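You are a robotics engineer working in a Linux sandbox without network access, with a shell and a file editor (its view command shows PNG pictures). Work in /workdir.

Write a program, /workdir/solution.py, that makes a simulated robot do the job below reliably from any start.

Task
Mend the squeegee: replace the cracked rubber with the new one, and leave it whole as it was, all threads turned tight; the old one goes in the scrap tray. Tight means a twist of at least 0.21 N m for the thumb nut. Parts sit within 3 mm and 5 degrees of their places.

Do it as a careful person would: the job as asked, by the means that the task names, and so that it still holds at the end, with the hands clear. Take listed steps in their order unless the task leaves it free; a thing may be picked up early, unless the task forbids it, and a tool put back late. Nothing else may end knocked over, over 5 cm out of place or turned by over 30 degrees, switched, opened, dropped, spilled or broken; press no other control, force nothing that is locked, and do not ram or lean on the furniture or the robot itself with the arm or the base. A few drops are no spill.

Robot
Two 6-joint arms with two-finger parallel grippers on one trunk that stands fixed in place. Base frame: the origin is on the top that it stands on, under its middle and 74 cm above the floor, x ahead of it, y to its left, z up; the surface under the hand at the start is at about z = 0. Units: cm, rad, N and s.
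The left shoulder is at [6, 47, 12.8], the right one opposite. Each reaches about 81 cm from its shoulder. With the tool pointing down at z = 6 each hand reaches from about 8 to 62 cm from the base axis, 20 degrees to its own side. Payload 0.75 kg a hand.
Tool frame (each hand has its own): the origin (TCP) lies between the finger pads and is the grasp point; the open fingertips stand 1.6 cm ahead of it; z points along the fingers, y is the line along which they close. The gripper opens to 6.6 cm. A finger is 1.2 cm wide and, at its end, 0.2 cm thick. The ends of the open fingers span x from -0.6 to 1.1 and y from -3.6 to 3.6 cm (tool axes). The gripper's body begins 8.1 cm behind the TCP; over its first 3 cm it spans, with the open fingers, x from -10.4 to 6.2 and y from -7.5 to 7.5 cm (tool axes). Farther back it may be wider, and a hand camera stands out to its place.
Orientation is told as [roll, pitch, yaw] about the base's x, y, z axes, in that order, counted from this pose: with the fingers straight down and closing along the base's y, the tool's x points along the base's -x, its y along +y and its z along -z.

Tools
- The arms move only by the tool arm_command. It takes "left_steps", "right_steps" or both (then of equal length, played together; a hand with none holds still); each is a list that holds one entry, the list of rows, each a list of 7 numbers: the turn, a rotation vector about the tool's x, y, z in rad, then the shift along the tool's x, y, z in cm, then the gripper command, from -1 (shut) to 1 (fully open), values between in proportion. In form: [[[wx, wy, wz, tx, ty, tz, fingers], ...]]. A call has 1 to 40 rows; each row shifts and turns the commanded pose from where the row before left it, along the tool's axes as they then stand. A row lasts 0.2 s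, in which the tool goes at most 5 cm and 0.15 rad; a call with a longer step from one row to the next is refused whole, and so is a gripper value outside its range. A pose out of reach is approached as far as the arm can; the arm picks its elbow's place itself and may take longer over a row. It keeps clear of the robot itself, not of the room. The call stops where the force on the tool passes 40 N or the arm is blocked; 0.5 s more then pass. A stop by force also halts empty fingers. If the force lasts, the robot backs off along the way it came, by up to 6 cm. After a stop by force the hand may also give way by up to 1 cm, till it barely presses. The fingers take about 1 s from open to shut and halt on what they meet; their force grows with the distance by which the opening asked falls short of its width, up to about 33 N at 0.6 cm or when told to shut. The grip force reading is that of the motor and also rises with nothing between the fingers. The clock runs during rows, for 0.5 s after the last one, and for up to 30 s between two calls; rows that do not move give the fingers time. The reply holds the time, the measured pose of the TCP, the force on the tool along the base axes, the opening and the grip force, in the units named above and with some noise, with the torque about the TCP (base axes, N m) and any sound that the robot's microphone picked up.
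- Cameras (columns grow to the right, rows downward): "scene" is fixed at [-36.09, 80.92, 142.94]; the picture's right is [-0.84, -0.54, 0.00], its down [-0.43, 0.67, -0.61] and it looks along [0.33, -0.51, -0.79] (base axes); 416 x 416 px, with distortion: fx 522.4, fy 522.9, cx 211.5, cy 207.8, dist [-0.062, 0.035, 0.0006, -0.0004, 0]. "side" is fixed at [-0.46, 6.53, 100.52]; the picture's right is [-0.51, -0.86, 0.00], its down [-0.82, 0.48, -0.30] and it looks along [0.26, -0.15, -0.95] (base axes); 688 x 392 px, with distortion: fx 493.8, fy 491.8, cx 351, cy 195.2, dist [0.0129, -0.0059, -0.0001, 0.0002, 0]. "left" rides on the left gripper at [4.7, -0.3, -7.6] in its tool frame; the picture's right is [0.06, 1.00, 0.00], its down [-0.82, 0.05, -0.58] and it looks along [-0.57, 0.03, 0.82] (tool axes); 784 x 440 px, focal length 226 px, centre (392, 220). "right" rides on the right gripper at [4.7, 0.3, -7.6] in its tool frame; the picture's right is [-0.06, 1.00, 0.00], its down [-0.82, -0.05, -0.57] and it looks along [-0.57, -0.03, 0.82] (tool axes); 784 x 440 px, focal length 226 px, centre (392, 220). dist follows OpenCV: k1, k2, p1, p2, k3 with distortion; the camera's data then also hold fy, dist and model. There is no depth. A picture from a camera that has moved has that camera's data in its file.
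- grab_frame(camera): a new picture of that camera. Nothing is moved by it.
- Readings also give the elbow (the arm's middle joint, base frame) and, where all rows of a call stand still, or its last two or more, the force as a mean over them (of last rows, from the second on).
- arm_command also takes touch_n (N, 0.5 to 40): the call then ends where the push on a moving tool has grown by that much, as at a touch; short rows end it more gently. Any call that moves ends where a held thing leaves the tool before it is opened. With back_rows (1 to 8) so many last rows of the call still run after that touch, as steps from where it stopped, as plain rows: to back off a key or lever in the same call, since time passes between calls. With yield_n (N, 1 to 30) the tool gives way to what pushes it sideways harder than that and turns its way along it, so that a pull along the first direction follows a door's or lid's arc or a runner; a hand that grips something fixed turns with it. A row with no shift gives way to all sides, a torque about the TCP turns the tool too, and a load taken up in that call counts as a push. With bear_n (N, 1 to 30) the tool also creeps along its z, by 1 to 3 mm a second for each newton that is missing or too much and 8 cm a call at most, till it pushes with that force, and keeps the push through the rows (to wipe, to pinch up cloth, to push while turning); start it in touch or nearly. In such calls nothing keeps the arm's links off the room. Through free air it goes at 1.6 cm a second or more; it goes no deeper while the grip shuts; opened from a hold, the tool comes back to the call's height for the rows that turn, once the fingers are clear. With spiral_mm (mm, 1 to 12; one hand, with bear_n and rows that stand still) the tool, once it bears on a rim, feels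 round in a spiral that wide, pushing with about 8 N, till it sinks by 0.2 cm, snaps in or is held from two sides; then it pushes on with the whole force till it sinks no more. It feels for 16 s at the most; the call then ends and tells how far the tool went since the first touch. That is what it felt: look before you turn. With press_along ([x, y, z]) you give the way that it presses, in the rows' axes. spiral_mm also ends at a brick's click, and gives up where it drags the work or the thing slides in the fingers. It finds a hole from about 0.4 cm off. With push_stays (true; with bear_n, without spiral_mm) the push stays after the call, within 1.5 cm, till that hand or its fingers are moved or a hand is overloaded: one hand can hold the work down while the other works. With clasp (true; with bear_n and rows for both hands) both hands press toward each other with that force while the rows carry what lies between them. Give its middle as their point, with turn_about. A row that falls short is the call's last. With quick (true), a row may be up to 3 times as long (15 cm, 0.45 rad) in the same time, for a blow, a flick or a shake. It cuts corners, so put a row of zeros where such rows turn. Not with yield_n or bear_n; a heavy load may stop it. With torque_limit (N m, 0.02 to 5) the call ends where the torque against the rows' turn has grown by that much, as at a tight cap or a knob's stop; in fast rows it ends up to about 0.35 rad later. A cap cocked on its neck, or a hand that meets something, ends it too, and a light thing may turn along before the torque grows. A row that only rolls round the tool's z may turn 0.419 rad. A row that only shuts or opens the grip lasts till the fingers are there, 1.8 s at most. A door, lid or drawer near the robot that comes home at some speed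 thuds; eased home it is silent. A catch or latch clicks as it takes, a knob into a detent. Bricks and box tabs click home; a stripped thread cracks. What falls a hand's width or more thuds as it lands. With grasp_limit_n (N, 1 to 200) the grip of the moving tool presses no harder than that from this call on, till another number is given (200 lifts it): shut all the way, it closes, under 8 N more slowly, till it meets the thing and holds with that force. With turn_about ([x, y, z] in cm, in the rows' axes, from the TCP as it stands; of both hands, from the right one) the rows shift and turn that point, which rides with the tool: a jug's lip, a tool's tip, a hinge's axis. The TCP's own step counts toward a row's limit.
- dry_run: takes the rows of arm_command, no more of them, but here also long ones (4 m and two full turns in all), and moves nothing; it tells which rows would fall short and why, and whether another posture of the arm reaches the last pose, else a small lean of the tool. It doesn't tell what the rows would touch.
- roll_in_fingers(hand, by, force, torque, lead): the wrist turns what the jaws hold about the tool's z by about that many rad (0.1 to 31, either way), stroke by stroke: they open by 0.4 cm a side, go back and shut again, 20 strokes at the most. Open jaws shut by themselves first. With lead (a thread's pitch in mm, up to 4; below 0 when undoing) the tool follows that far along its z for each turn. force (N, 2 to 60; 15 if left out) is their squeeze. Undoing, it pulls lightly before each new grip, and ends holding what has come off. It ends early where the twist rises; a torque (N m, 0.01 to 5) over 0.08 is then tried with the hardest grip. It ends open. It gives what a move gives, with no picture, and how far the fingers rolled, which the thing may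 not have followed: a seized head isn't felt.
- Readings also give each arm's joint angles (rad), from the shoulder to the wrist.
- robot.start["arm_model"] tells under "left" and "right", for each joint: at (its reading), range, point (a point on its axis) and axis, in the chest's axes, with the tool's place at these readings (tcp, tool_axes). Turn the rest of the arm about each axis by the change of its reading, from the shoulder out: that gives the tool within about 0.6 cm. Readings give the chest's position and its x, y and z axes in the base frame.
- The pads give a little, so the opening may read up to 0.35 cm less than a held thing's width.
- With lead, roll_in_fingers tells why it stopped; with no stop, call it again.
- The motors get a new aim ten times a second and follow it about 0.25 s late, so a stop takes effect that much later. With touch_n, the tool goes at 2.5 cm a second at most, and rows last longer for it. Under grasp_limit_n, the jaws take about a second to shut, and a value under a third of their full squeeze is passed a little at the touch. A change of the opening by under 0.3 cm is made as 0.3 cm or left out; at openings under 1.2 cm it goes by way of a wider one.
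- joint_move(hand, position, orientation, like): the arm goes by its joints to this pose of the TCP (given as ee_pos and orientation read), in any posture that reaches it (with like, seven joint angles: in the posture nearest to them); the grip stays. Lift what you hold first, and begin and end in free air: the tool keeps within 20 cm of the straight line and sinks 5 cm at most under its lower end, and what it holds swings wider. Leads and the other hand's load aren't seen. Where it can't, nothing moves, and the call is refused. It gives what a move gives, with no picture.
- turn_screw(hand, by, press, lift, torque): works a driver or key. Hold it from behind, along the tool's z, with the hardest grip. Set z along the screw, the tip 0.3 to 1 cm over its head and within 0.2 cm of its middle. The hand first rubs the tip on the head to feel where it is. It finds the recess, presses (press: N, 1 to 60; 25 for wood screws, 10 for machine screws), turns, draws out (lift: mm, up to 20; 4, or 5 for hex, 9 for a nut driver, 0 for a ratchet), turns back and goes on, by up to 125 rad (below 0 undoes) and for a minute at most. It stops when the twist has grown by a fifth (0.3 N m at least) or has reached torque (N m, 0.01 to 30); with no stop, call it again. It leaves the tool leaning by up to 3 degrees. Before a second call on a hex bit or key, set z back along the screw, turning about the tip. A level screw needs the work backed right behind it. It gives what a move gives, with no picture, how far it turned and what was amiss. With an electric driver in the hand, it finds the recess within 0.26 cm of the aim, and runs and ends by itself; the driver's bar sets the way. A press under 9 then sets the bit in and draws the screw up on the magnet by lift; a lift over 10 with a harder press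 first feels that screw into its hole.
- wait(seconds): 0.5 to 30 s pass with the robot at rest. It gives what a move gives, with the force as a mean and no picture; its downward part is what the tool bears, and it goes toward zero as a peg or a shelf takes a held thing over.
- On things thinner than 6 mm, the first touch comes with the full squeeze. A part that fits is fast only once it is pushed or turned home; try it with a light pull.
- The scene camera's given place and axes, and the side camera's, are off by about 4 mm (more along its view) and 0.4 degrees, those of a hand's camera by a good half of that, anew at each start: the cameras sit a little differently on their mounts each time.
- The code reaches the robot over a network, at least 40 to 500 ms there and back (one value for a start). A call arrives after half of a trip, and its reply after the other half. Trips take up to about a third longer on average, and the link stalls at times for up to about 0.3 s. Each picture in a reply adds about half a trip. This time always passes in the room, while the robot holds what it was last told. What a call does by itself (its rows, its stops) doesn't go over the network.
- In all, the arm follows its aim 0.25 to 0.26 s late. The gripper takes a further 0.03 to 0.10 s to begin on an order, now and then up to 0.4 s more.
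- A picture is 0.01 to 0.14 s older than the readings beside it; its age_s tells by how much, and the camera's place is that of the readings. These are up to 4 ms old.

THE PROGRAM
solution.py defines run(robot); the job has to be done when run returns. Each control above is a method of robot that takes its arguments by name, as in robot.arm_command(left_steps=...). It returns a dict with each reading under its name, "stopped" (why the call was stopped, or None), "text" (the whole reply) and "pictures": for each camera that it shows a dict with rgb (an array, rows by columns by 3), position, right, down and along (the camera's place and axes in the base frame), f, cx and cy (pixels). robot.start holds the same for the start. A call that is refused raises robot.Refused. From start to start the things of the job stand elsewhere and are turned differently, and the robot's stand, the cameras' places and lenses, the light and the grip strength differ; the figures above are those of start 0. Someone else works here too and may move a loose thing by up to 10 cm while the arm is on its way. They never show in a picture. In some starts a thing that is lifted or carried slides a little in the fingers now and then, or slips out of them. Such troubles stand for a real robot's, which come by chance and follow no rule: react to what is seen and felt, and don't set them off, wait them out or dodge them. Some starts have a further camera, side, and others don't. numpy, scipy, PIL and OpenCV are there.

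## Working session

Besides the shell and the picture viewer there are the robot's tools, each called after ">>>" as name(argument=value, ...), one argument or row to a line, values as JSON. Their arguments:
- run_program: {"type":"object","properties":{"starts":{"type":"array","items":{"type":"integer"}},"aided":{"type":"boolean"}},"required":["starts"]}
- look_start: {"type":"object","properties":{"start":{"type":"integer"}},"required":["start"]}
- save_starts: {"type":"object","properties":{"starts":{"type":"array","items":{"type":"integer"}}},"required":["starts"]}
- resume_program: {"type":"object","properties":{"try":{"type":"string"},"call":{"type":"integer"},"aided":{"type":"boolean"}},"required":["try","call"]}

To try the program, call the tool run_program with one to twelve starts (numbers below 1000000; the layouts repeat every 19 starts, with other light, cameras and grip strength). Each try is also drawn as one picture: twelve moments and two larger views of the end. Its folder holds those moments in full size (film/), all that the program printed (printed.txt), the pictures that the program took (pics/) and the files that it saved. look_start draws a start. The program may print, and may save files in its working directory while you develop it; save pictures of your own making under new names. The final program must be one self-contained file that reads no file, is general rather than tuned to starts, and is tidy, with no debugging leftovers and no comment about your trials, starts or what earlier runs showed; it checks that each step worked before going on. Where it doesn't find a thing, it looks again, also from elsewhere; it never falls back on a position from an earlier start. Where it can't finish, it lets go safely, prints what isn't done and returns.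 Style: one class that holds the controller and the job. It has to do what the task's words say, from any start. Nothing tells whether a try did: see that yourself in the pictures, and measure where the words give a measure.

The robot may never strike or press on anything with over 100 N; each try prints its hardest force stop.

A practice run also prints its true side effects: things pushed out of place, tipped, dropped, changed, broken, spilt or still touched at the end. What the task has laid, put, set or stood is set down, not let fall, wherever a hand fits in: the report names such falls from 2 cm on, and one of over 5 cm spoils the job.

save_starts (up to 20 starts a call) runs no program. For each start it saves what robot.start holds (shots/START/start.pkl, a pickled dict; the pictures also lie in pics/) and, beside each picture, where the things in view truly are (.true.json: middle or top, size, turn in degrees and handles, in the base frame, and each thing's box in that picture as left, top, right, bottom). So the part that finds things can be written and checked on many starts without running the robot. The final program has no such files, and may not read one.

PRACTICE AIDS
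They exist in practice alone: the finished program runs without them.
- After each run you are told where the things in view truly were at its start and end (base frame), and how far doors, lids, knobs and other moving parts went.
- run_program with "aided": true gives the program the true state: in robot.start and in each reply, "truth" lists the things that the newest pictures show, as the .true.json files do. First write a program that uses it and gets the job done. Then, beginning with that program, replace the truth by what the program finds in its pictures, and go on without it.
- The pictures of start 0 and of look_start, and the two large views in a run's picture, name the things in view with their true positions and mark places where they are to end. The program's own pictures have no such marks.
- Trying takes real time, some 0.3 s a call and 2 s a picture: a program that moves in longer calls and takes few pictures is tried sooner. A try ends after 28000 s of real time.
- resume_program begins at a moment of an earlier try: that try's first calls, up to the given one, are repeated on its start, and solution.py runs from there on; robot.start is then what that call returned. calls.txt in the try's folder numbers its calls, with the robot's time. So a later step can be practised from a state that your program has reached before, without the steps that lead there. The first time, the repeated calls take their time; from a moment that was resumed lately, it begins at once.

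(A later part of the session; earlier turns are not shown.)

```bash
cd /workdir; python tmp/droplog2.py $(ls runs | tail -1 | cut -c1-3) | cut -c1-330
```

```text
----- 035_start132
old@248 saw(z2.5 r0 p-0) true(z3.0 t0) deli251
old@268 saw(z2.3 r17 p-7) true(z2.8 t18) deli271
new@313 saw(z3.7 r-0 p9) true(z4.3 t9) deli316
new@332 saw(z4.2 r-1 p-0) true(z4.8 t0) deli335
new@350 saw(z0.0 r0 p0) true(z1.1 t7) deli352 !slip_on_squeegee_doesn't_show_wher deli389
strip@453 saw(z2.4 r1 p-1) true(z2.8 t0) deli460
strip@477 !find_can't_be_found !find_can't_be_found saw(z0.0 r0 p0) true(z2.1 t45) deli556 !approach_has_been_moved take559
strip@579 !set_down_doesn't_lie_where_it_was_ saw(z-0.0 r-0 p-0) true(z0.4 t0) deli581
strip@598 saw~-27(z0.8 r-0 p-0) true(z1.8 t28) take601 !take_off_fingers_missed_strip take612 !take_off_fingers_missed_strip take623 !take_off_fingers_missed_strip take634 !take_off_fingers_missed_strip take646 !take_off_fingers_missed_strip take662 !approach_right_arm_was_stopped_(st take673 !approach_right_arm_was_stopped_(st 
----- 035_start133
old@220 saw~39(z0.1 r-0 p-0) true(z2.4 t31) take222
old@251 !set_down_doesn't_lie_where_it_was_ saw~38(z0.3 r-0 p0) true(z2.4 t38) take253
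old@274 !set_down_doesn't_lie_where_it_was_ saw~30(z0.4 r-0 p0) true(z2.2 t30) take276 !set_down_a_place_is_out_of_left_ar !set_down_a_place_is_out_of_left_ar !set_down_a_place_is_out_of_left_ar !set_down_a_place_is_out_of_left_ar
old@299
----- 035_start134
old@217 saw(z2.5 r-0 p0) true(z3.0 t0) deli219
old@237 saw(z1.7 r-16 p-4) true(z2.2 t16) deli240
new@283 saw(z-0.0 r0 p0) true(z0.5 t0) deli286
new@301 saw~-41(z1.9 r-0 p1) true(z4.1 t40) take303
new@327 !set_down_doesn't_lie_where_it_was_ saw(z0.0 r0 p-0) true(z0.5 t0) deli329
new@348 saw(z3.6 r-1 p24) true(z4.0 t24) deli351 !peek_right_arm_was_stopped_(stoppe
new@366 saw(z0.0 r0 p0) true(z0.5 t0) deli369
strip@419 saw(z1.4 r12 p3) true(z1.8 t12) deli422
strip@437 saw(z1.8 r-5 p-6) true(z2.2 t173) deli449
strip@464 saw~50(z0.8 r0 p0) true(z2.1 t51) take466
strip@486 !set_down_doesn't_lie_where_it_was_ saw(z-0.0 r-0 p0) true(z0.4 t0) deli488
nut0@538 saw~180(z2.3 r0 p-0) true(z3.2 t180) turn540 take540 deli608
nut0@623
----- 035_start135
old@248 saw~33(z-0.1 r0 p0) true(z1.9 t32) take250
old@275 !set_down_doesn't_lie_where_it_was_ saw~-76(z0.4 r5 p-2) true(z2.2 t42) take277 !approach_has_been_moved take280 !approach_doesn't_show_where_it_sho take289 !approach_doesn't_show_where_it_sho take297 !approach_doesn't_show_where_it_sho take304 !approach_doesn't_show_where_it_sho take316 !approach_isn't_where_it_was take
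old@346 !set_down_doesn't_lie_where_it_was_ saw~-76(z1.5 r-0 p-2) true(z2.2 t44) take348 !approach_isn't_where_it_was take353 !approach_has_been_moved
----- 035_start136
old@261 saw~32(z-0.1 r-0 p1) true(z1.9 t24) take263
old@284 !set_down_doesn't_lie_where_it_was_ saw(z-0.0 r-0 p0) true(z0.5 t0) deli286
old@302 saw(z2.5 r0 p0) true(z3.0 t0) deli305
new@346 saw(z3.8 r-17 p-3) true(z4.2 t18) deli348
new@362 saw~-27(z2.5 r0 p-0) true(z4.1 t27) take364
new@385 !set_down_doesn't_lie_where_it_was_ saw(z0.0 r0 p-0) true(z0.5 t0) deli387
new@402 saw(z0.0 r-0 p-0) deli404 deli428
strip@477 saw~-31(z1.0 r-5 p0) true(z1.9 t34) take479
strip@501 !set_down_doesn't_lie_where_it_was_ saw(z-0.0 r0 p0) true(z0.4 t0) deli503
strip@518 saw(z1.5 r-10 p-0) true(z1.9 t30) deli529 !approach_right_arm_was_stopped_(st deli537 !approach_right_arm_was_stopped_(st deli545 !approach_right_arm_was_stopped_(st deli553 !approach_right_arm_was_stopped_(st deli561 !approach_right_arm_was_stopped_(st deli569 !approach_right_arm_was_stopped_(st deli577 !approach_righ
----- 035_start137
old@229 saw(z2.0 r13 p4) true(z2.4 t13) deli232
old@249 saw(z0.0 r0 p0) true(z0.9 t0)
new@267 saw(z0.9 r9 p5) true(z1.6 t9) deli272
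new@288 saw(z0.3 r10 p-0) true(z1.0 t10) deli291
new@307 saw(z0.2 r10 p1) true(z1.0 t10) deli309
strip@372 saw(z1.8 r6 p-0) true(z2.1 t174) deli375
strip@391 saw(z2.5 r1 p-0) true(z2.8 t180) deli400
strip@416 saw(z-0.0 r0 p-0) deli419
nut0@483 saw~90(z1.0 r0 p-12) true(z2.2 t90) turn485 take485 deli532
nut0@549
----- 035_start138
old@217 saw(z2.5 r0 p0) true(z3.0 t0) deli219
old@234 saw(z1.7 r1 p8) true(z2.2 t8) deli236
new@277 saw~-22(z2.4 r0 p1) true(z3.8 t21) take279
new@300 !set_down_doesn't_lie_where_it_was_ saw(z-0.0 r0 p0) true(z0.5 t0) deli302
new@317 saw(z2.4 r0 p-0) true(z2.9 t0) deli319
new@335 saw~56(z-0.0 r0 p0) true(z2.5 t56) take337
new@357 !set_down_doesn't_lie_where_it_was_ saw(z-0.0 r-0 p-0) true(z0.5 t0) deli359
strip@415 saw(z1.5 r-5 p-1) true(z2.0 t6) deli425 deli448
strip@463 saw(z2.1 r-14 p-1) true(z2.5 t15) deli472 deli495
strip@510 saw(z2.4 r-1 p-0) true(z2.8 t0) deli519 deli542
nut0@592 saw(z-0.0 r0 p0) true(z0.8 t0) deli595
nut0@610
----- 035_start139
!set_down_right_arm_was_stopped_(st
nut0@120 saw~180(z0.0 r-0 p-0) true(z0.8 t180) turn123 take123 !deliver_left_arm_was_stopped_(stop
old@302 saw~51(z-0.1 r0 p-1) true(z2.4 t52) take306
old@327 !set_down_doesn't_lie_where_it_was_ saw(z0.0 r-0 p-0) true(z0.5 t0) deli329 deli351
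old@371 saw~-18(z0.7 r-0 p-2) true(z2.0 t18) take374
old@396 !set_down_doesn't_lie_where_it_was_ saw(z-0.0 r-0 p0) true(z0.5 t0) deli398 !deliver_right_arm_was_stopped_(sto
new@433 saw(z0.0 r-0 p-0) true(z0.5 t0) deli437
new@452 saw~-19(z-0.1 r-0 p-0) true(z1.3 t19) take454
new@475 !set_down_doesn't_lie_where_it_was_ saw(z-0.0 r-0 p-0) true(z0.5 t0) deli477
new@492 saw(z2.5 r0 p-1) true(z2.9 t0) deli495
new@512 saw~-19(z0.0 r-0 p-0) true(z1.3 t19) take515
new@536 !set_down_doesn't_lie_where_it_was_ saw(z0.0 r-0 p0) true(z0.5 t0) deli538
strip@585 saw(z1.3 r17 p6) true(z1.8 t19) deli587
strip@602 saw(z4.2 r1 p-1) true(z4.7 t0) deli608
strip@623 saw(z1.4 r12 p-2) true(z1.9 t12) deli625
nut0@675 saw(z-0.0 r0 p-0) true(z0.8 t0) deli680
nut0@695
```

```bash
cd /workdir && wc -l src/*.py && cat tmp/mk.sh && cat src/a_head.py src/b_geom.py src/c_shapes.py
```

```text
   12 src/a_head.py
   79 src/b_geom.py
  163 src/c_shapes.py
  365 src/d_vision.py
  562 src/e_job.py
  470 src/f_job.py
 1651 total
#!/bin/bash
# mk.sh            -> clean solution ; mk.sh d [rundir call] -> with logging (and resume state)
cd /workdir
if [ "$1" = d ]; then
  cat src/*.py tmp/dbg.py > solution.py
  if [ -n "$2" ]; then printf "RESUME=('/workdir/runs/%s/s%04d.pkl',%d)\n" $2 $3 $3 >> solution.py; else echo "RESUME=None" >> solution.py; fi
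else cat src/*.py > solution.py; fi
python -c "import ast;ast.parse(open('solution.py').read())"
"""Mend the squeegee: swap its cracked rubber for the new one and turn the thumb nuts tight.

Lengths are in cm, angles in rad. Poses are 4x4 matrices. A part's frame lies in the middle of its
underside with x along its length; the handle's lies under the middle between its two studs.
"""
from itertools import combinations, product
from types import SimpleNamespace as Record

import cv2
import numpy as np
from scipy.spatial.transform import Rotation


# ---------------------------------------------------------------- poses

def frame(position=(0.0, 0.0, 0.0), rotation=np.eye(3)):
    pose = np.eye(4)
    pose[:3, :3], pose[:3, 3] = rotation, position
    return pose


def twist(step):
    """The pose for a shift (first three numbers) and a rotation vector (last three)."""
    return frame(step[:3], Rotation.from_rotvec(step[3:]).as_matrix())


def untwist(pose):
    return np.r_[pose[:3, 3], Rotation.from_matrix(pose[:3, :3]).as_rotvec()]


def flat(x=0.0, y=0.0, z=0.0, yaw=0.0):
    return twist(np.array([x, y, z, 0.0, 0.0, yaw]))


def inverse(pose):
    return frame(-pose[:3, :3].T @ pose[:3, 3], pose[:3, :3].T)


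def carry(pose, points):
    return np.asarray(points, float) @ pose[:3, :3].T + pose[:3, 3]


def yaw_of(pose):
    return np.arctan2(pose[1, 0], pose[0, 0])


def wrap(angle, period=2 * np.pi):
    return (angle + period / 2) % period - period / 2


def unit(vectors):
    return vectors / (np.linalg.norm(vectors, axis=-1, keepdims=True) + 1e-12)


# ---------------------------------------------------------------- the arm's chain

JOINTS = [0, 1, 3, 4, 5, 6]
POINTING_DOWN = np.diag([-1.0, 1.0, -1.0])


def make_chain(model, chest):
    return Record(at=np.array(model["at"])[JOINTS], range=np.array(model["range"])[JOINTS],
                  points=carry(chest, model["point"])[JOINTS],
                  axes=unit(np.array(model["axis"])[JOINTS] @ chest[:3, :3].T),
                  tool=chest @ frame(model["tcp"], Rotation.from_matrix(np.array(model["tool_axes"]).T).as_matrix()))


def forward(chain, angles):
    """The tool's pose at these joint angles, and how each joint shifts and turns it along its own axes."""
    pose, points, axes = np.eye(4), [], []
    turns = Rotation.from_rotvec(chain.axes * (angles - chain.at)[:, None]).as_matrix()
    for point, axis, turn in zip(chain.points, chain.axes, turns):
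        points.append(carry(pose, point))
        axes.append(pose[:3, :3] @ axis)
        pose = pose @ frame(point - turn @ point, turn)
    pose = pose @ chain.tool
    return pose, np.c_[np.cross(axes, pose[:3, 3] - points) @ pose[:3, :3], np.array(axes) @ pose[:3, :3]].T


def solve(chain, pose, angles):
    """Joint angles for a tool pose, starting from the given ones, and how far they fall short."""
    weight = np.array([1, 1, 1, 20, 20, 20.0])
    for _ in range(30):
        reached, slope = forward(chain, angles)
        miss, slope = untwist(inverse(reached) @ pose) * weight, slope * weight[:, None]
        if np.linalg.norm(miss) < 1e-3:
            break
        step = np.linalg.solve(slope.T @ slope + 0.5 * np.eye(6), slope.T @ miss)
        angles = angles + step / max(1.0, abs(step).max() / 0.4)
    return angles, np.linalg.norm(miss)


# ---------------------------------------------------------------- shapes of the parts

LENGTH = 18.0
STUD_X, STUD_RADIUS, STUD_TOP = 5.0, 0.3, 4.32
PLATE_TOP, PLATE_FRONT, RIDGE_FRONT, RIDGE_BACK, RIDGE_TOP, RIDGE_ROUND = 0.9, -1.55, 3.5, 8.05, 2.4, 0.45
RUBBER_WIDTH, RUBBER_THICK, RUBBER_HOLE_Y = 5.5, 0.9, 1.39
STRIP_WIDTH, STRIP_THICK = 2.5, 0.8
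NUT_RADIUS, NUT_HEIGHT, COLLAR_RADIUS, COLLAR_HEIGHT = 1.385, 1.5, 0.81, 0.5
BAR_HOLE, NUT_HOLE = 0.475, 0.41
PAD = 0.55  # from the fingertips to where their pads take a nut
TRAY_LENGTH, TRAY_WIDTH, TRAY_HEIGHT, TRAY_FLOOR = 23.0, 12.0, 2.5, 0.4
BOARD_WIDTH, BOARD_DEPTH, BOARD_HEIGHT, BOARD_LEAN = 42.0, 19.3, 26.5, 15.0
UP = np.array([0.0, 0.0, 1.0])

# Paints as stretches (from, to, width) in the plane of log(R/G) and log(B/G).
PAINTS = {
    "grey": ((0.02, -0.03), (-0.05, 0.04), 0.07),
    "green": ((-0.38, -0.22), (-1.40, -0.62), 0.12),
    "red": ((0.48, 0.00), (0.95, -0.25), 0.09),
    "brown": ((0.22, -0.17), (0.48, -0.45), 0.09),
    "brass": ((0.15, -0.62), (0.25, -1.30), 0.12),
    "blue": ((-0.16, 0.33), (-0.55, 0.68), 0.10),
}
PAINT_NAMES = list(PAINTS)


# An edge shows where it is an outline. Bright metal mirrors what is round it in its flanks, so of that
# only the lip of the top face counts, as of a hole.
OUTLINE, LIP, HOLE = range(3)


def rim(points, along, face, other, paint, radius=0.0, kind=OUTLINE):
    """Samples of an edge between two faces; a rounded edge lies `radius` outside them."""
    count = len(points)
    return dict(point=points, along=np.broadcast_to(along, (count, 3)), face=np.broadcast_to(face, (count, 3)),
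                other=np.broadcast_to(other, (count, 3)), radius=np.full(count, radius),
                paint=np.full(count, PAINT_NAMES.index(paint)), kind=np.full(count, kind),
                lengthwise=np.full(count, np.array_equal(along, (1, 0, 0))))


def block(low, high, paint, radius=0.0, kind=OUTLINE):
    """A box with its edges."""
    low, high, axes = np.array(low, float), np.array(high, float), np.eye(3)
    ends, rims = (low + radius, high - radius), []
    for a, b, c in ((0, 2, 1), (1, 2, 0), (2, 0, 1))[:3 if kind == OUTLINE else 2]:
        span = ends[1][a] - ends[0][a]
        steps = np.linspace(0.15, span - 0.15, max(2, int(span / 0.3)))
        for i in (0, 1):
            for j in (0, 1):
                corner = axes[a] * ends[0][a] + axes[b] * ends[i][b] + axes[c] * ends[j][c]
                rims.append(rim(corner + steps[:, None] * axes[a], axes[a],
                                axes[b] * (2 * i - 1), axes[c] * (2 * j - 1), paint, radius, kind))
    shave = radius * 0.3
    return Record(normals=np.r_[axes, -axes], offsets=np.r_[high, -low] - shave, paint=paint, rims=rims, hollow=False)


def circle(count):
    angles = np.arange(count) * 2 * np.pi / count
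    return np.c_[np.cos(angles), np.sin(angles), np.zeros(count)]


def peg(x, y, radius, bottom, top, paint, count):
    """An upright metal cylinder with the lips of its ends and its two flanks."""
    out, sides = circle(count), circle(12)
    axis = np.c_[np.full(6, x), np.full(6, y), np.linspace(bottom + 0.2, top - 0.15, 6)]
    rims = [rim(out * radius + (x, y, z), np.cross(UP, out), face, out, paint, kind=LIP) for z, face in ((top, UP), (bottom, -UP))]
    rims += [rim(axis, way, np.zeros(3), np.zeros(3), paint, radius) for way in (UP, -UP)]
    return Record(normals=np.r_[sides, [UP, -UP]], paint=paint, rims=rims, hollow=False,
                  offsets=np.r_[sides @ (x, y, 0.0) + radius, top, -bottom])


def shape(solids, holes, box, top):
    """Solids, the round holes (x, y, radius) through them and their footprint, with all edge samples in one table.

    `tips` tells how high the fingertips stand to grip it, `lie` how it is tipped, `steady` whether it stays so.
    """
    out, paint = circle(20), solids[0].paint
    rims = [edge for solid in solids for edge in solid.rims]
    rims += [rim(out * radius + (x, y, z), np.cross(UP, out), face, -out, paint, kind=HOLE)
             for x, y, radius in holes for z, face in ((top, UP), (0.0, -UP))]
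    return Record(solids=solids, box=box, width=box[3] - box[2], top=top, middle=top / 2, paint=paint, round=False,
                  tips=0.17, tipped=0, lie=np.eye(4), steady=True,
                  edges={key: np.concatenate([edge[key] for edge in rims]) for key in rims[0]})


def bar(width, thick, hole_y, paint, kind=OUTLINE):
    return shape([block((-LENGTH / 2, -width / 2, 0), (LENGTH / 2, width / 2, thick), paint, kind=kind)],
                 [(x, hole_y, BAR_HOLE) for x in (-STUD_X, STUD_X)], (-LENGTH / 2, LENGTH / 2, -width / 2, width / 2), thick)


def rubber(paint, width=RUBBER_WIDTH):
    """A rubber, which a grip squashes to a lesser width."""
    return bar(width, RUBBER_THICK, RUBBER_HOLE_Y * width / RUBBER_WIDTH, paint)


def thumb_nut():
    """A thumb nut that stands on its collar."""
    made = shape([peg(0, 0, NUT_RADIUS, COLLAR_HEIGHT, NUT_HEIGHT, "brass", 48), peg(0, 0, COLLAR_RADIUS, 0, COLLAR_HEIGHT, "brass", 24)],
                 [(0, 0, NUT_HOLE)], (-NUT_RADIUS, NUT_RADIUS) * 2, NUT_HEIGHT)
    made.round, made.middle = True, (COLLAR_HEIGHT + NUT_HEIGHT) / 2
    made.tips = made.middle - PAD
    return made


def toppled(form, degrees):
    """A nut tipped about its y or a bar rolled about its length, in a level frame under its middle."""
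    if degrees == 0:
        return form
    turn = twist(np.radians(degrees) * np.eye(6)[4 if form.round else 3]) @ frame((0, 0, -form.middle))
    points = carry(turn, form.edges["point"])
    (x0, y0, z0), (x1, y1, _) = points.min(0), points.max(0)
    lie = frame((0, 0, -z0)) @ turn
    solids = [Record(**{**vars(solid), "normals": solid.normals @ lie[:3, :3].T, "offsets": solid.offsets - solid.normals @ inverse(lie)[:3, 3]})
              for solid in form.solids]
    edges = {**form.edges, **{key: form.edges[key] @ lie[:3, :3].T for key in ("along", "face", "other")}, "point": points - (0, 0, z0)}
    flanks = {**edges, "face": edges["other"], "other": edges["face"]}  # a metal flank that is turned up shows its lips, too
    edges = {key: np.r_[edges[key], flanks[key][edges["lengthwise"] & (edges["kind"] == LIP)]] for key in edges}
    return Record(**{**vars(form), "solids": solids, "edges": edges, "lie": lie, "tipped": degrees, "box": (x0, x1, y0, y1), "width": y1 - y0,
                     "round": form.round and degrees == 180, "steady": form.round and degrees % 90 == 0,
                     "tips": max(-z0 - PAD, 0.25) if form.round else form.tips})


def levelled(form, pose):
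    """The toppled form, and its pose, for an upright form that lies at this pose. Small tilts stay with the pose."""
    if form.round:
        degrees, steady = np.degrees(np.arccos(pose[2, 2])), (0, 90, 180)
        pose = pose @ flat(yaw=np.arctan2(-pose[2, 1], -pose[2, 0]))
    else:
        degrees, steady = np.degrees(np.arctan2(pose[2, 1], pose[2, 2])), (0,)
    form = toppled(form, next((angle for angle in steady if abs(angle - degrees) < 18), degrees))
    return form, pose @ inverse(form.lie)


def tray():
    """A tub that narrows toward its floor, so that only its rim makes an outline."""
    x, y = TRAY_LENGTH / 2, TRAY_WIDTH / 2
    tub = block((-x, -y, 0), (x, y, TRAY_HEIGHT), "blue", 0.2)
    tub.rims, tub.hollow = block((-x, -y, TRAY_HEIGHT - 0.4), (x, y, TRAY_HEIGHT), "blue", 0.2).rims, True
    return shape([tub], [], (-x, x, -y, y), TRAY_HEIGHT - 0.5)


def board_rim(inset, count=9):
    """Points round the leaflet's leaning board, that far inside its edge; its frame lies under its front edge."""
    steps, ends = np.meshgrid(np.linspace(-1, 1, count), (-1.0, 1.0))
    slope = np.array([0.0, BOARD_LEAN, BOARD_HEIGHT]) / 2
    across, up = np.r_[steps, ends].reshape(-1, 1), np.r_[ends, steps].reshape(-1, 1)
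    return across * (BOARD_WIDTH / 2 - inset, 0, 0) + slope + up * (slope - inset * unit(slope))


def make_shapes():
    plate = block((-LENGTH / 2, PLATE_FRONT, 0), (LENGTH / 2, RIDGE_BACK - 0.3, PLATE_TOP), "brown")
    ridge = block((-LENGTH / 2, RIDGE_FRONT, 0), (LENGTH / 2, RIDGE_BACK, RIDGE_TOP), "brown", RIDGE_ROUND)
    studs = [peg(x, 0, STUD_RADIUS, PLATE_TOP, STUD_TOP, "grey", 16) for x in (-STUD_X, STUD_X)]
    return {
        "handle": shape([plate, ridge, *studs], [], (-LENGTH / 2, LENGTH / 2, PLATE_FRONT, RIDGE_BACK), RIDGE_TOP),
        "old": rubber("red"),
        "new": rubber("green"),
        "strip": bar(STRIP_WIDTH, STRIP_THICK, 0.0, "grey", LIP),
        "nut0": thumb_nut(),
        "nut1": thumb_nut(),
        "tray": tray(),
    }
```

```bash
cd /workdir && cat src/d_vision.py
```

```text
# ---------------------------------------------------------------- pictures

# Outline of a finger, y counted from its pad: along the back, across the tip, along the far side.
FINGER = np.array([[1.382, 1.608, -1.5], [0.778, 0.024, 1.723], [-0.207, -0.007, 1.627], [-1.919, 0.474, -3.0]])
KNUCKLE = np.array([[2.80, 0.3, -4.85], [2.80, 9.0, -4.85], [0.0, 9.0, -6.0], [-2.5, 0.5, -4.5]])


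def camera_pose(picture):
    axes = np.column_stack([picture["right"], picture["down"], picture["along"]])
    return frame(picture["position"], Rotation.from_matrix(axes).as_matrix())


def project(view, points):
    """Pixels of points given in the camera's frame."""
    x, y = (points[..., :2] / np.maximum(points[..., 2:], 0.05)).transpose(-1, *range(points.ndim - 1))
    k1, k2, p1, p2, k3 = view.dist
    r2 = np.minimum(x * x + y * y, 1.5)
    scale = 1 + r2 * (k1 + r2 * (k2 + r2 * k3))
    return np.stack([view.fx * (x * scale + 2 * p1 * x * y + p2 * (r2 + 2 * x * x)) + view.cx,
                     view.fy * (y * scale + 2 * p2 * x * y + p1 * (r2 + 2 * y * y)) + view.cy], -1)


def sample(image, pixels):
    """The image at any array of pixels; zero outside it."""
    grid = pixels.reshape(-1, pixels.shape[-2], 2).astype(np.float32)
    values = cv2.remap(image, grid[..., 0], grid[..., 1], cv2.INTER_LINEAR) if grid.size else np.zeros(0)
    return values.reshape(pixels.shape[:-1] + image.shape[2:])


def make_view(picture, pose):
    """A picture with its lens and, for each paint, how likely each pixel is to show it."""
    rgb = picture["rgb"].astype(np.float32)
    view = Record(rgb=cv2.GaussianBlur(rgb, (0, 0), 0.6), clear=np.ones(rgb.shape[:2], np.float32),
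                  fx=picture["f"], fy=picture.get("fy", picture["f"]), cx=picture["cx"] - 0.5, cy=picture["cy"] - 0.5,
                  dist=picture.get("dist", np.zeros(5)), pose=pose)
    logs = np.log(cv2.GaussianBlur(rgb, (0, 0), 0.8) + 8)
    chroma = logs[..., [0, 2]] - logs[..., 1:2]
    top = np.stack(np.meshgrid(np.arange(0.0, 60), np.arange(-50.0, 50), [0.0]), -1)[:, :, 0]
    on_top = project(view, carry(inverse(view.pose), top))
    tints = sample(chroma, on_top)[sample(view.rgb, on_top).mean(-1) > 70]
    tints = tints[np.linalg.norm(tints, axis=-1) < 0.25]
    if len(tints) > 20:
        chroma -= np.median(tints, axis=0)
    likely = []
    for start, end, width in PAINTS.values():
        start, span = np.float32(start), np.float32(end) - np.float32(start)
        share = np.clip((chroma - start) @ span / (span @ span), 0, 1)
        likely.append(np.exp(-((chroma - start - share[..., None] * span) ** 2).sum(-1) / (2 * width ** 2)))
    view.paint = np.array(likely) / (np.sum(likely, axis=0) + np.float32(0.01))
    view.light = logs.mean(-1)
    return view


def finger_points(points, gap, side):
    return (points + (0, gap / 2, 0)) * (1, side, 1)


def mask_fingers(view, mount, gap):
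    """Mark what the hand's own fingers hide."""
    wedge = np.array([FINGER[1] + 2 * (FINGER[0] - FINGER[1]), FINGER[1], FINGER[2], KNUCKLE[3]])
    for side in (1, -1):
        for outline in (wedge, KNUCKLE):
            pixels = project(view, carry(inverse(mount), finger_points(outline, gap, side)))
            cv2.fillPoly(view.clear, [pixels.round().astype(np.int32)], 0.0)
    view.clear[int(view.clear.shape[0] * 0.85):] = 0
    view.clear = cv2.erode(view.clear, np.ones((3, 3), np.uint8))


def blanked(view, outlines):
    """A copy of a view in which whatever lies within each of these sets of points counts as hidden."""
    view = Record(**{**vars(view), "clear": view.clear.copy()})
    for points in outlines:
        local = carry(inverse(view.pose), points)
        if local[:, 2].max() > 2:
            cv2.fillConvexPoly(view.clear, cv2.convexHull(project(view, local[local[:, 2] > 2]).astype(np.int32)), 0.0)
    return view


def peak(strength, score, steps):
    """Per row: the step of best score, refined by the strength round it, and that score."""
    rows = np.arange(len(score))[:, None]
    best = np.clip(score.argmax(1), 3, len(steps) - 4)[:, None] + np.arange(-3, 4)
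    weight = np.maximum(strength[rows, best], 0) ** 2 + 1e-9
    return (weight * steps[best]).sum(1) / weight.sum(1), score.max(1)


def fit_mount(view, gap, mount):
    """Where the camera really sits on the hand, from the fingers' outlines."""
    spread, offset = np.array([0.25] * 3 + [0.004] * 3), np.zeros(6)
    lines = [(finger_points(FINGER[i] + np.linspace(*span)[:, None] * (FINGER[i + 1] - FINGER[i]), gap, side), side)
             for side in (1, -1) for i, span in enumerate(((0.1, 0.97, 25), (0.2, 0.8, 8), (0.03, 0.9, 25)))]

    def pixels(step):
        back = inverse(frame(mount[:3, 3] + step[:3], mount[:3, :3] @ twist(step)[:3, :3]))
        return [project(view, carry(back, points)) for points, _ in lines]

    for reach in (24, 16, 8, 4, 3):
        steps, targets, normals, good = np.arange(-reach, reach + 0.1, 0.5), [], [], []
        for (_, side), at in zip(lines, pixels(offset)):
            normal = unit(at[-1] - at[0])[::-1] * (-side, side)
            bright = sample(view.rgb, at[:, None] + steps[:, None] * normal).mean(-1)
            rise = np.gradient(bright, axis=1)
            shift, score = peak(rise, rise / (bright + 20) * (bright < 170), steps)
            targets.append(at + shift[:, None] * normal)
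            normals.append(np.broadcast_to(normal, at.shape))
            good.append(score > 0.04)
        targets, normals, good = map(np.concatenate, (targets, normals, good))

        def misses(step):
            return ((targets - np.concatenate(pixels(step))) * normals).sum(1)

        for scale in (reach / 2, reach / 4, reach / 8, reach / 8):
            miss = misses(offset)
            slope = np.column_stack([(miss - misses(offset + 1e-5 * axis)) / 1e-5 for axis in np.eye(6)])
            weight = good / (1 + (miss / scale) ** 2) ** 2 / 0.4 ** 2
            offset = offset + np.linalg.solve(slope.T @ (slope * weight[:, None]) + np.diag(spread ** -2),
                                              slope.T @ (weight * miss) - offset / spread ** 2)
    return frame(mount[:3, 3] + offset[:3], mount[:3, :3] @ twist(offset)[:3, :3])


# ---------------------------------------------------------------- fitting shapes to a picture

def lineage(bodies, name):
    return [] if name is None else [name] + lineage(bodies, bodies[name].parent)


def placed(bodies, name):
    """A body's pose in the base frame."""
    body = bodies[name]
    return body.pose if body.parent is None else placed(bodies, body.parent) @ body.pose


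def cast(seen, rays):
    """Depth and paint of the first solid on each ray from the camera; the bare top counts as grey."""
    depth, paint = np.full(len(rays), np.inf), np.zeros(len(rays), int)
    for solids, pose in seen:
        origin, local = inverse(pose)[:3, 3], rays @ pose[:3, :3]
        for solid in solids:
            rate = local @ solid.normals.T
            reach = (solid.offsets - solid.normals @ origin) / np.where(abs(rate) < 1e-9, 1e-9, rate)
            enter, leave = np.where(rate < 0, reach, 0).max(1), np.where(rate >= 0, reach, np.inf).min(1)
            surface = leave if solid.hollow else enter
            hit = (enter < leave) & (surface < depth)
            depth[hit], paint[hit] = surface[hit], PAINT_NAMES.index(solid.paint)
    return depth, paint


def outline(view, bodies):
    """The edge samples that the camera should see, in its frame, with the paints inside and outside."""
    back = inverse(placed(bodies, "camera"))
    poses = {name: back @ placed(bodies, name) for name, body in bodies.items() if body.shape}
    tables = []
    for name, pose in poses.items():
        edges = bodies[name].shape.edges
        point = carry(pose, edges["point"])
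        along, face, other = (edges[key] @ pose[:3, :3].T for key in ("along", "face", "other"))
        facing, flank, lip = (face * point).sum(1), ~edges["face"].any(1), edges["kind"] != OUTLINE
        out = unit(np.cross(along, point))
        out *= np.where(flank | ((out * np.where(lip[:, None], other, face + other)).sum(1) > 0), 1, -1)[:, None]
        keep = np.where(lip, facing < 0, flank | (facing * (other * point).sum(1) < 0)) & (point[:, 2] > 2)
        tables.append((np.full(keep.sum(), name), (point + out * edges["radius"][:, None])[keep], along[keep],
                       out[keep], edges["paint"][keep], edges["kind"][keep], edges["lengthwise"][keep]))
    owner, point, along, out, inside, kind, lengthwise = (np.concatenate(column) for column in zip(*tables))
    pixel = project(view, point)
    normal = unit(project(view, point + 0.01 * along) - pixel)[:, ::-1] * (1, -1)
    normal *= np.sign(((project(view, point + 0.01 * out) - pixel) * normal).sum(1))[:, None]
    solids, step = [(bodies[name].shape.solids, pose) for name, pose in poses.items()], out * point[:, 2:] / view.fx
    distance = np.linalg.norm(point, axis=1)
    near, inner = cast(solids, unit(point - 1.5 * step))
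    far, outside = cast(solids, unit(point + 1.5 * step))
    keep = (np.minimum(near, far) > distance - np.where(kind == OUTLINE, 0.9, 0.4)) & (inner == inside)
    keep &= (kind != OUTLINE) | (outside != inside)
    keep &= sample(view.clear, pixel[:, None] + np.array([[-2.5], [0.0], [2.5]]) * normal[:, None]).min(1) > 0.99
    return Record(owner=owner[keep], point=point[keep], pixel=pixel[keep], normal=normal[keep],
                  inside=inside[keep], outside=outside[keep], hole=kind[keep] == HOLE, lengthwise=lengthwise[keep])


def find_edges(view, edges, reach):
    """How far along its normal each expected edge lies in the picture, and how clearly it shows."""
    steps = np.arange(-reach - 3, reach + 3.1, 0.5)
    pixels = edges.pixel[:, None] + steps[:, None] * edges.normal[:, None]
    paints, rows = np.array([sample(paint, pixels) for paint in view.paint]), np.arange(len(pixels))
    kernel = np.float32([[1, 1, 1, 1, 0, 0, 0, -1, -1, -1, -1]]) / 4
    colours = sample(view.rgb, pixels)
    darker, fading, falling = (cv2.filter2D(profile, -1, kernel, borderType=cv2.BORDER_REPLICATE) for profile in
                               (np.log(colours + 8), paints[edges.inside, rows], paints[edges.outside, rows]))
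    within = np.roll(paints[edges.inside, rows], 4, axis=1)
    change = np.where((edges.inside == edges.outside)[:, None], np.minimum(2 * abs(darker).max(-1), 0.7) * within,
                      (fading - falling) / 2)
    change = np.where(edges.hole[:, None], np.maximum(np.minimum(1.5 * abs(darker.mean(-1)), 1), fading), change)
    strength = np.linalg.norm(np.gradient(colours, axis=1), axis=-1)
    clear = cv2.erode(sample(view.clear, pixels), np.ones((1, 7), np.uint8)) > 0.99
    score = change * strength / (strength + 8) * clear * (abs(steps) <= reach) * (1 - 0.4 * (steps / reach) ** 2)
    return peak(strength, score, steps)


def fit_scene(view, bodies, free, doubt):
    """Move the free bodies, whose joint covariance is `doubt`, till their outlines meet the picture's edges.

    `free` holds their expected poses. Gives the bodies, their steps from there, the covariance left and the edge samples.
    """
    stiffness = np.linalg.inv(doubt)

    def steps():
        return np.concatenate([untwist(inverse(pose) @ bodies[name].pose) for name, pose in free.items()])

    for reach in (14, 12, 8, 5, 3, 2, 2):
        edges = outline(view, bodies)
        if len(edges.point) == 0:
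            return None
        shift, score = find_edges(view, edges, reach)
        pull = np.column_stack([((project(view, edges.point + 1e-4 * axis) - edges.pixel) * edges.normal).sum(1) / 1e-4
                                for axis in np.eye(3)])
        back, slopes = inverse(placed(bodies, "camera")), []
        for name in free:
            pose = back @ placed(bodies, name)
            riders = [owner for owner in bodies if name in lineage(bodies, owner)]
            sign = np.isin(edges.owner, riders).astype(float) - ("camera" in riders)
            lever = np.cross(edges.point - pose[:3, 3], pull)
            slopes.append(sign[:, None] * np.c_[pull @ pose[:3, :3], lever @ pose[:3, :3]])
        slope = np.hstack(slopes)
        trust, step = np.clip(score * 3 - 0.2, 0, 1) / 0.7 ** 2, np.zeros(len(doubt))
        for scale in np.geomspace(reach, max(0.8, reach / 4), 5):
            weight = trust / (1 + ((shift - slope @ step) / scale) ** 2) ** 2 / max(1.0, scale) ** 2
            firmness = slope.T @ (slope * weight[:, None]) + stiffness
            step = np.linalg.solve(firmness, slope.T @ (weight * shift) - stiffness @ steps())
        for name, part in zip(free, step.reshape(-1, 6)):
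            bodies[name].pose = bodies[name].pose @ twist(part)
    edges.met = (trust > 0.3) & (abs(shift - slope @ step) < 1.2)
    return Record(bodies=bodies, steps=steps(), doubt=np.linalg.inv(firmness), edges=edges)


def agreement(fit, name):
    """The share of the expected edges of a part, with all on it, that were met.

    Of a loose part, the edges along it and those across it count apart, and the least share is given.
    So does the hole of a nut on the top, which tells the way up.
    """
    if fit is None or placed(fit.bodies, name)[2, 3] < -0.3:
        return 0.0
    own = np.isin(fit.edges.owner, [each for each in fit.bodies if name in lineage(fit.bodies, each)])
    body = fit.bodies[name]
    groups = [own] if body.parent == "handle" else [own & fit.edges.lengthwise, own & ~fit.edges.lengthwise]
    groups += [own & fit.edges.hole] * (body.parent is None and body.shape.round)
    return min([fit.edges.met[group].mean() for group in groups if group.sum() >= 15], default=0.0) * (own.sum() >= 20)


def support(fit, name):
    """How much speaks for one fit of a part among others: its agreement, weighted by the number of edges met."""
    return agreement(fit, name) * np.sqrt(fit.edges.met.sum()) if fit else 0.0


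# ---------------------------------------------------------------- searching the top

CELL = 0.5
CELLS = np.stack(np.meshgrid(np.arange(-15, 80, CELL), np.arange(-75, 75, CELL), indexing="ij"), -1)


def from_above(view, image, height, cells):
    """A layer of a view as it lies at that height over these cells of the top; zero where they are hidden."""
    local = carry(inverse(view.pose), np.dstack([cells, np.full(cells.shape[:2], height)]))
    ahead = local[..., 2] > 0.3 * np.linalg.norm(local, axis=-1)
    return sample((image * view.clear).astype(np.float32), project(view, local)) * ahead


def evidence_for(view, paint):
    """For each pixel, how much it speaks for (+) or against (-) a paint."""
    return (2 * view.paint[PAINT_NAMES.index(paint)] - 1) * (view.light > 3.5)


def window_round(allowed, margin):
    return tuple(slice(max(used.min() - margin, 0), used.max() + margin + 1) for used in np.nonzero(allowed))


def in_range(view):
    """The cells that a camera sees steeply enough."""
    return np.linalg.norm(CELLS - view.pose[:2, 3], axis=-1) < 1.8 * view.pose[2, 3]


def usual_light(view):
    """How bright the bare top is."""
    light, grey = (from_above(view, layer, 0.0, CELLS) for layer in (view.light, evidence_for(view, "grey")))
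    return np.median(light[(grey > 0) & (light > 4) & (np.linalg.norm(CELLS - (25, 0), axis=-1) < 35)])


def not_bare(view):
    """The cells that show neither the bare top nor something as dark as the robot."""
    light, grey = (from_above(view, layer, 0.0, CELLS) for layer in (view.light, evidence_for(view, "grey")))
    return (grey < -0.2) & (light > usual_light(view) - 0.6) & in_range(view)


def search_board(views):
    """The pose at which the rim of the leaflet's board is brighter than what lies round it, and its score."""
    layers = [(view, cv2.dilate(view.light, np.ones((3, 3), np.uint8)), usual_light(view)) for view in views]
    best = (np.array([48.0, 0.0, -np.pi / 2]), 0.0)
    for span, step, inset in (((24, 42, 0.7), (1.5, 1.5, 0.07), 1.6), ((3, 3, 0.1), (0.5, 0.5, 0.02), 0.8)):
        xs, ys, yaws = (np.arange(mid - far, mid + far + 0.01, near) for mid, far, near in zip(best[0], span, step))
        places, best = np.stack(np.meshgrid(xs, ys, [0.0]), -1).reshape(-1, 1, 3), (best[0], 0.0)
        for yaw in yaws:
            score = 0.0
            for view, paper, usual in layers:
                inside, outside = (sample(image, project(view, carry(inverse(view.pose), places + carry(flat(yaw=yaw), rim))))
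                                   for image, rim in ((paper, board_rim(inset)), (view.light, board_rim(-inset))))
                score = score + np.clip(inside - np.maximum(outside, usual - 0.1), 0, 0.25).mean(1) * 4 / len(views)
            if score.max() > best[1]:
                best = (np.r_[places[score.argmax(), 0, :2], yaw], score.max())
    return flat(*best[0][:2], yaw=best[0][2]), best[1]


def search(view, patches, allowed):
    """The flat pose, in an allowed cell, at which the patches (paint, height, x0, x1, y0, y1) best explain the view.

    Also gives its score, 1 at best. A patch counts for its paint inside it and against that paint round it.
    """
    half = int((np.abs([patch[2:] for patch in patches]).max() * 1.35 + 2) / CELL)
    x, y = np.meshgrid(*[np.arange(-half, half + 1) * CELL] * 2, indexing="ij")
    cells, allowed = (grid[window_round(allowed, half)] for grid in (CELLS, allowed))
    maps = [from_above(view, evidence_for(view, paint), height, cells) for paint, height, *_ in patches]
    best = (None, -np.inf)
    symmetric = len(patches) == 1 and sum(patches[0][4:]) == 0
    for yaw in np.arange(45 if symmetric else 90) * np.pi / 45:
        u, v = x * np.cos(yaw) + y * np.sin(yaw), y * np.cos(yaw) - x * np.sin(yaw)
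        score, area = 0.0, 0.0
        for evidence, (_, _, x0, x1, y0, y1) in zip(maps, patches):
            outside = np.maximum(np.maximum(x0 - u, u - x1), np.maximum(y0 - v, v - y1))
            inner = np.clip(0.5 - outside / CELL, 0, 1).astype(np.float32)
            border = ((outside > 0.6) & (outside < 2.0)).astype(np.float32)
            score = (score + cv2.filter2D(np.where(evidence > 0, evidence, 0.5 * evidence), -1, inner)
                     - cv2.filter2D(np.maximum(evidence, 0), -1, border))
            area += inner.sum()
        score = np.where(allowed, score / area, -np.inf)
        cell = np.unravel_index(score.argmax(), score.shape)
        if score[cell] > best[1]:
            best = (flat(*cells[cell], yaw=yaw), score[cell])
    return best


def search_holes(view, height, allowed):
    """Like `search`, for a bar as grey as the top: the best pair of dark spots as far apart as the studs."""
    cells, allowed = (cv2.resize(grid[window_round(allowed, 12)].astype(np.float32), None, fx=4, fy=4) for grid in (CELLS, allowed))
    light, grey = (from_above(view, layer, height, cells) for layer in (view.light, view.paint[PAINT_NAMES.index("grey")]))
    ring = cv2.circle(np.zeros((15, 15), np.uint8), (7, 7), 7, 1)
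    depth = np.where((cv2.erode(grey, ring) > 0.3) & (light > 2), cv2.erode(light, ring) - cv2.blur(light, (3, 3)), 0)
    spots = np.argwhere((depth > 0.12) & (depth == cv2.dilate(depth, np.ones((9, 9), np.uint8))))
    best = (None, -np.inf)
    for pair in combinations(spots, 2):
        rows, columns = np.transpose(pair)
        first, second = cells[rows, columns]
        score = min(*depth[rows, columns], 0.6) - (np.linalg.norm(second - first) - 2 * STUD_X) ** 2 / 3
        if score > best[1] and allowed[rows.sum() // 2, columns.sum() // 2] > 0.5:
            best = (flat(*(first + second) / 2, yaw=np.arctan2(*(second - first)[::-1])), score)
    return best


def in_solid(form, points):
    """Which points lie within a shape's solids, or within the walls of a hollow one."""
    return np.any([(points @ solid.normals.T < solid.offsets).all(1) & (not solid.hollow or box_distance(points, form.box) > -1.0)
                   for solid in form.solids], axis=0)


def box_distance(points, box):
    """How far points lie outside (+) or inside (-) the box (x0, x1, y0, y1), seen from above."""
    x, y = (np.maximum(box[2 * i] - points[..., i], points[..., i] - box[2 * i + 1]) for i in (0, 1))
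    return np.hypot(np.maximum(x, 0), np.maximum(y, 0)) + np.minimum(np.maximum(x, y), 0)
```

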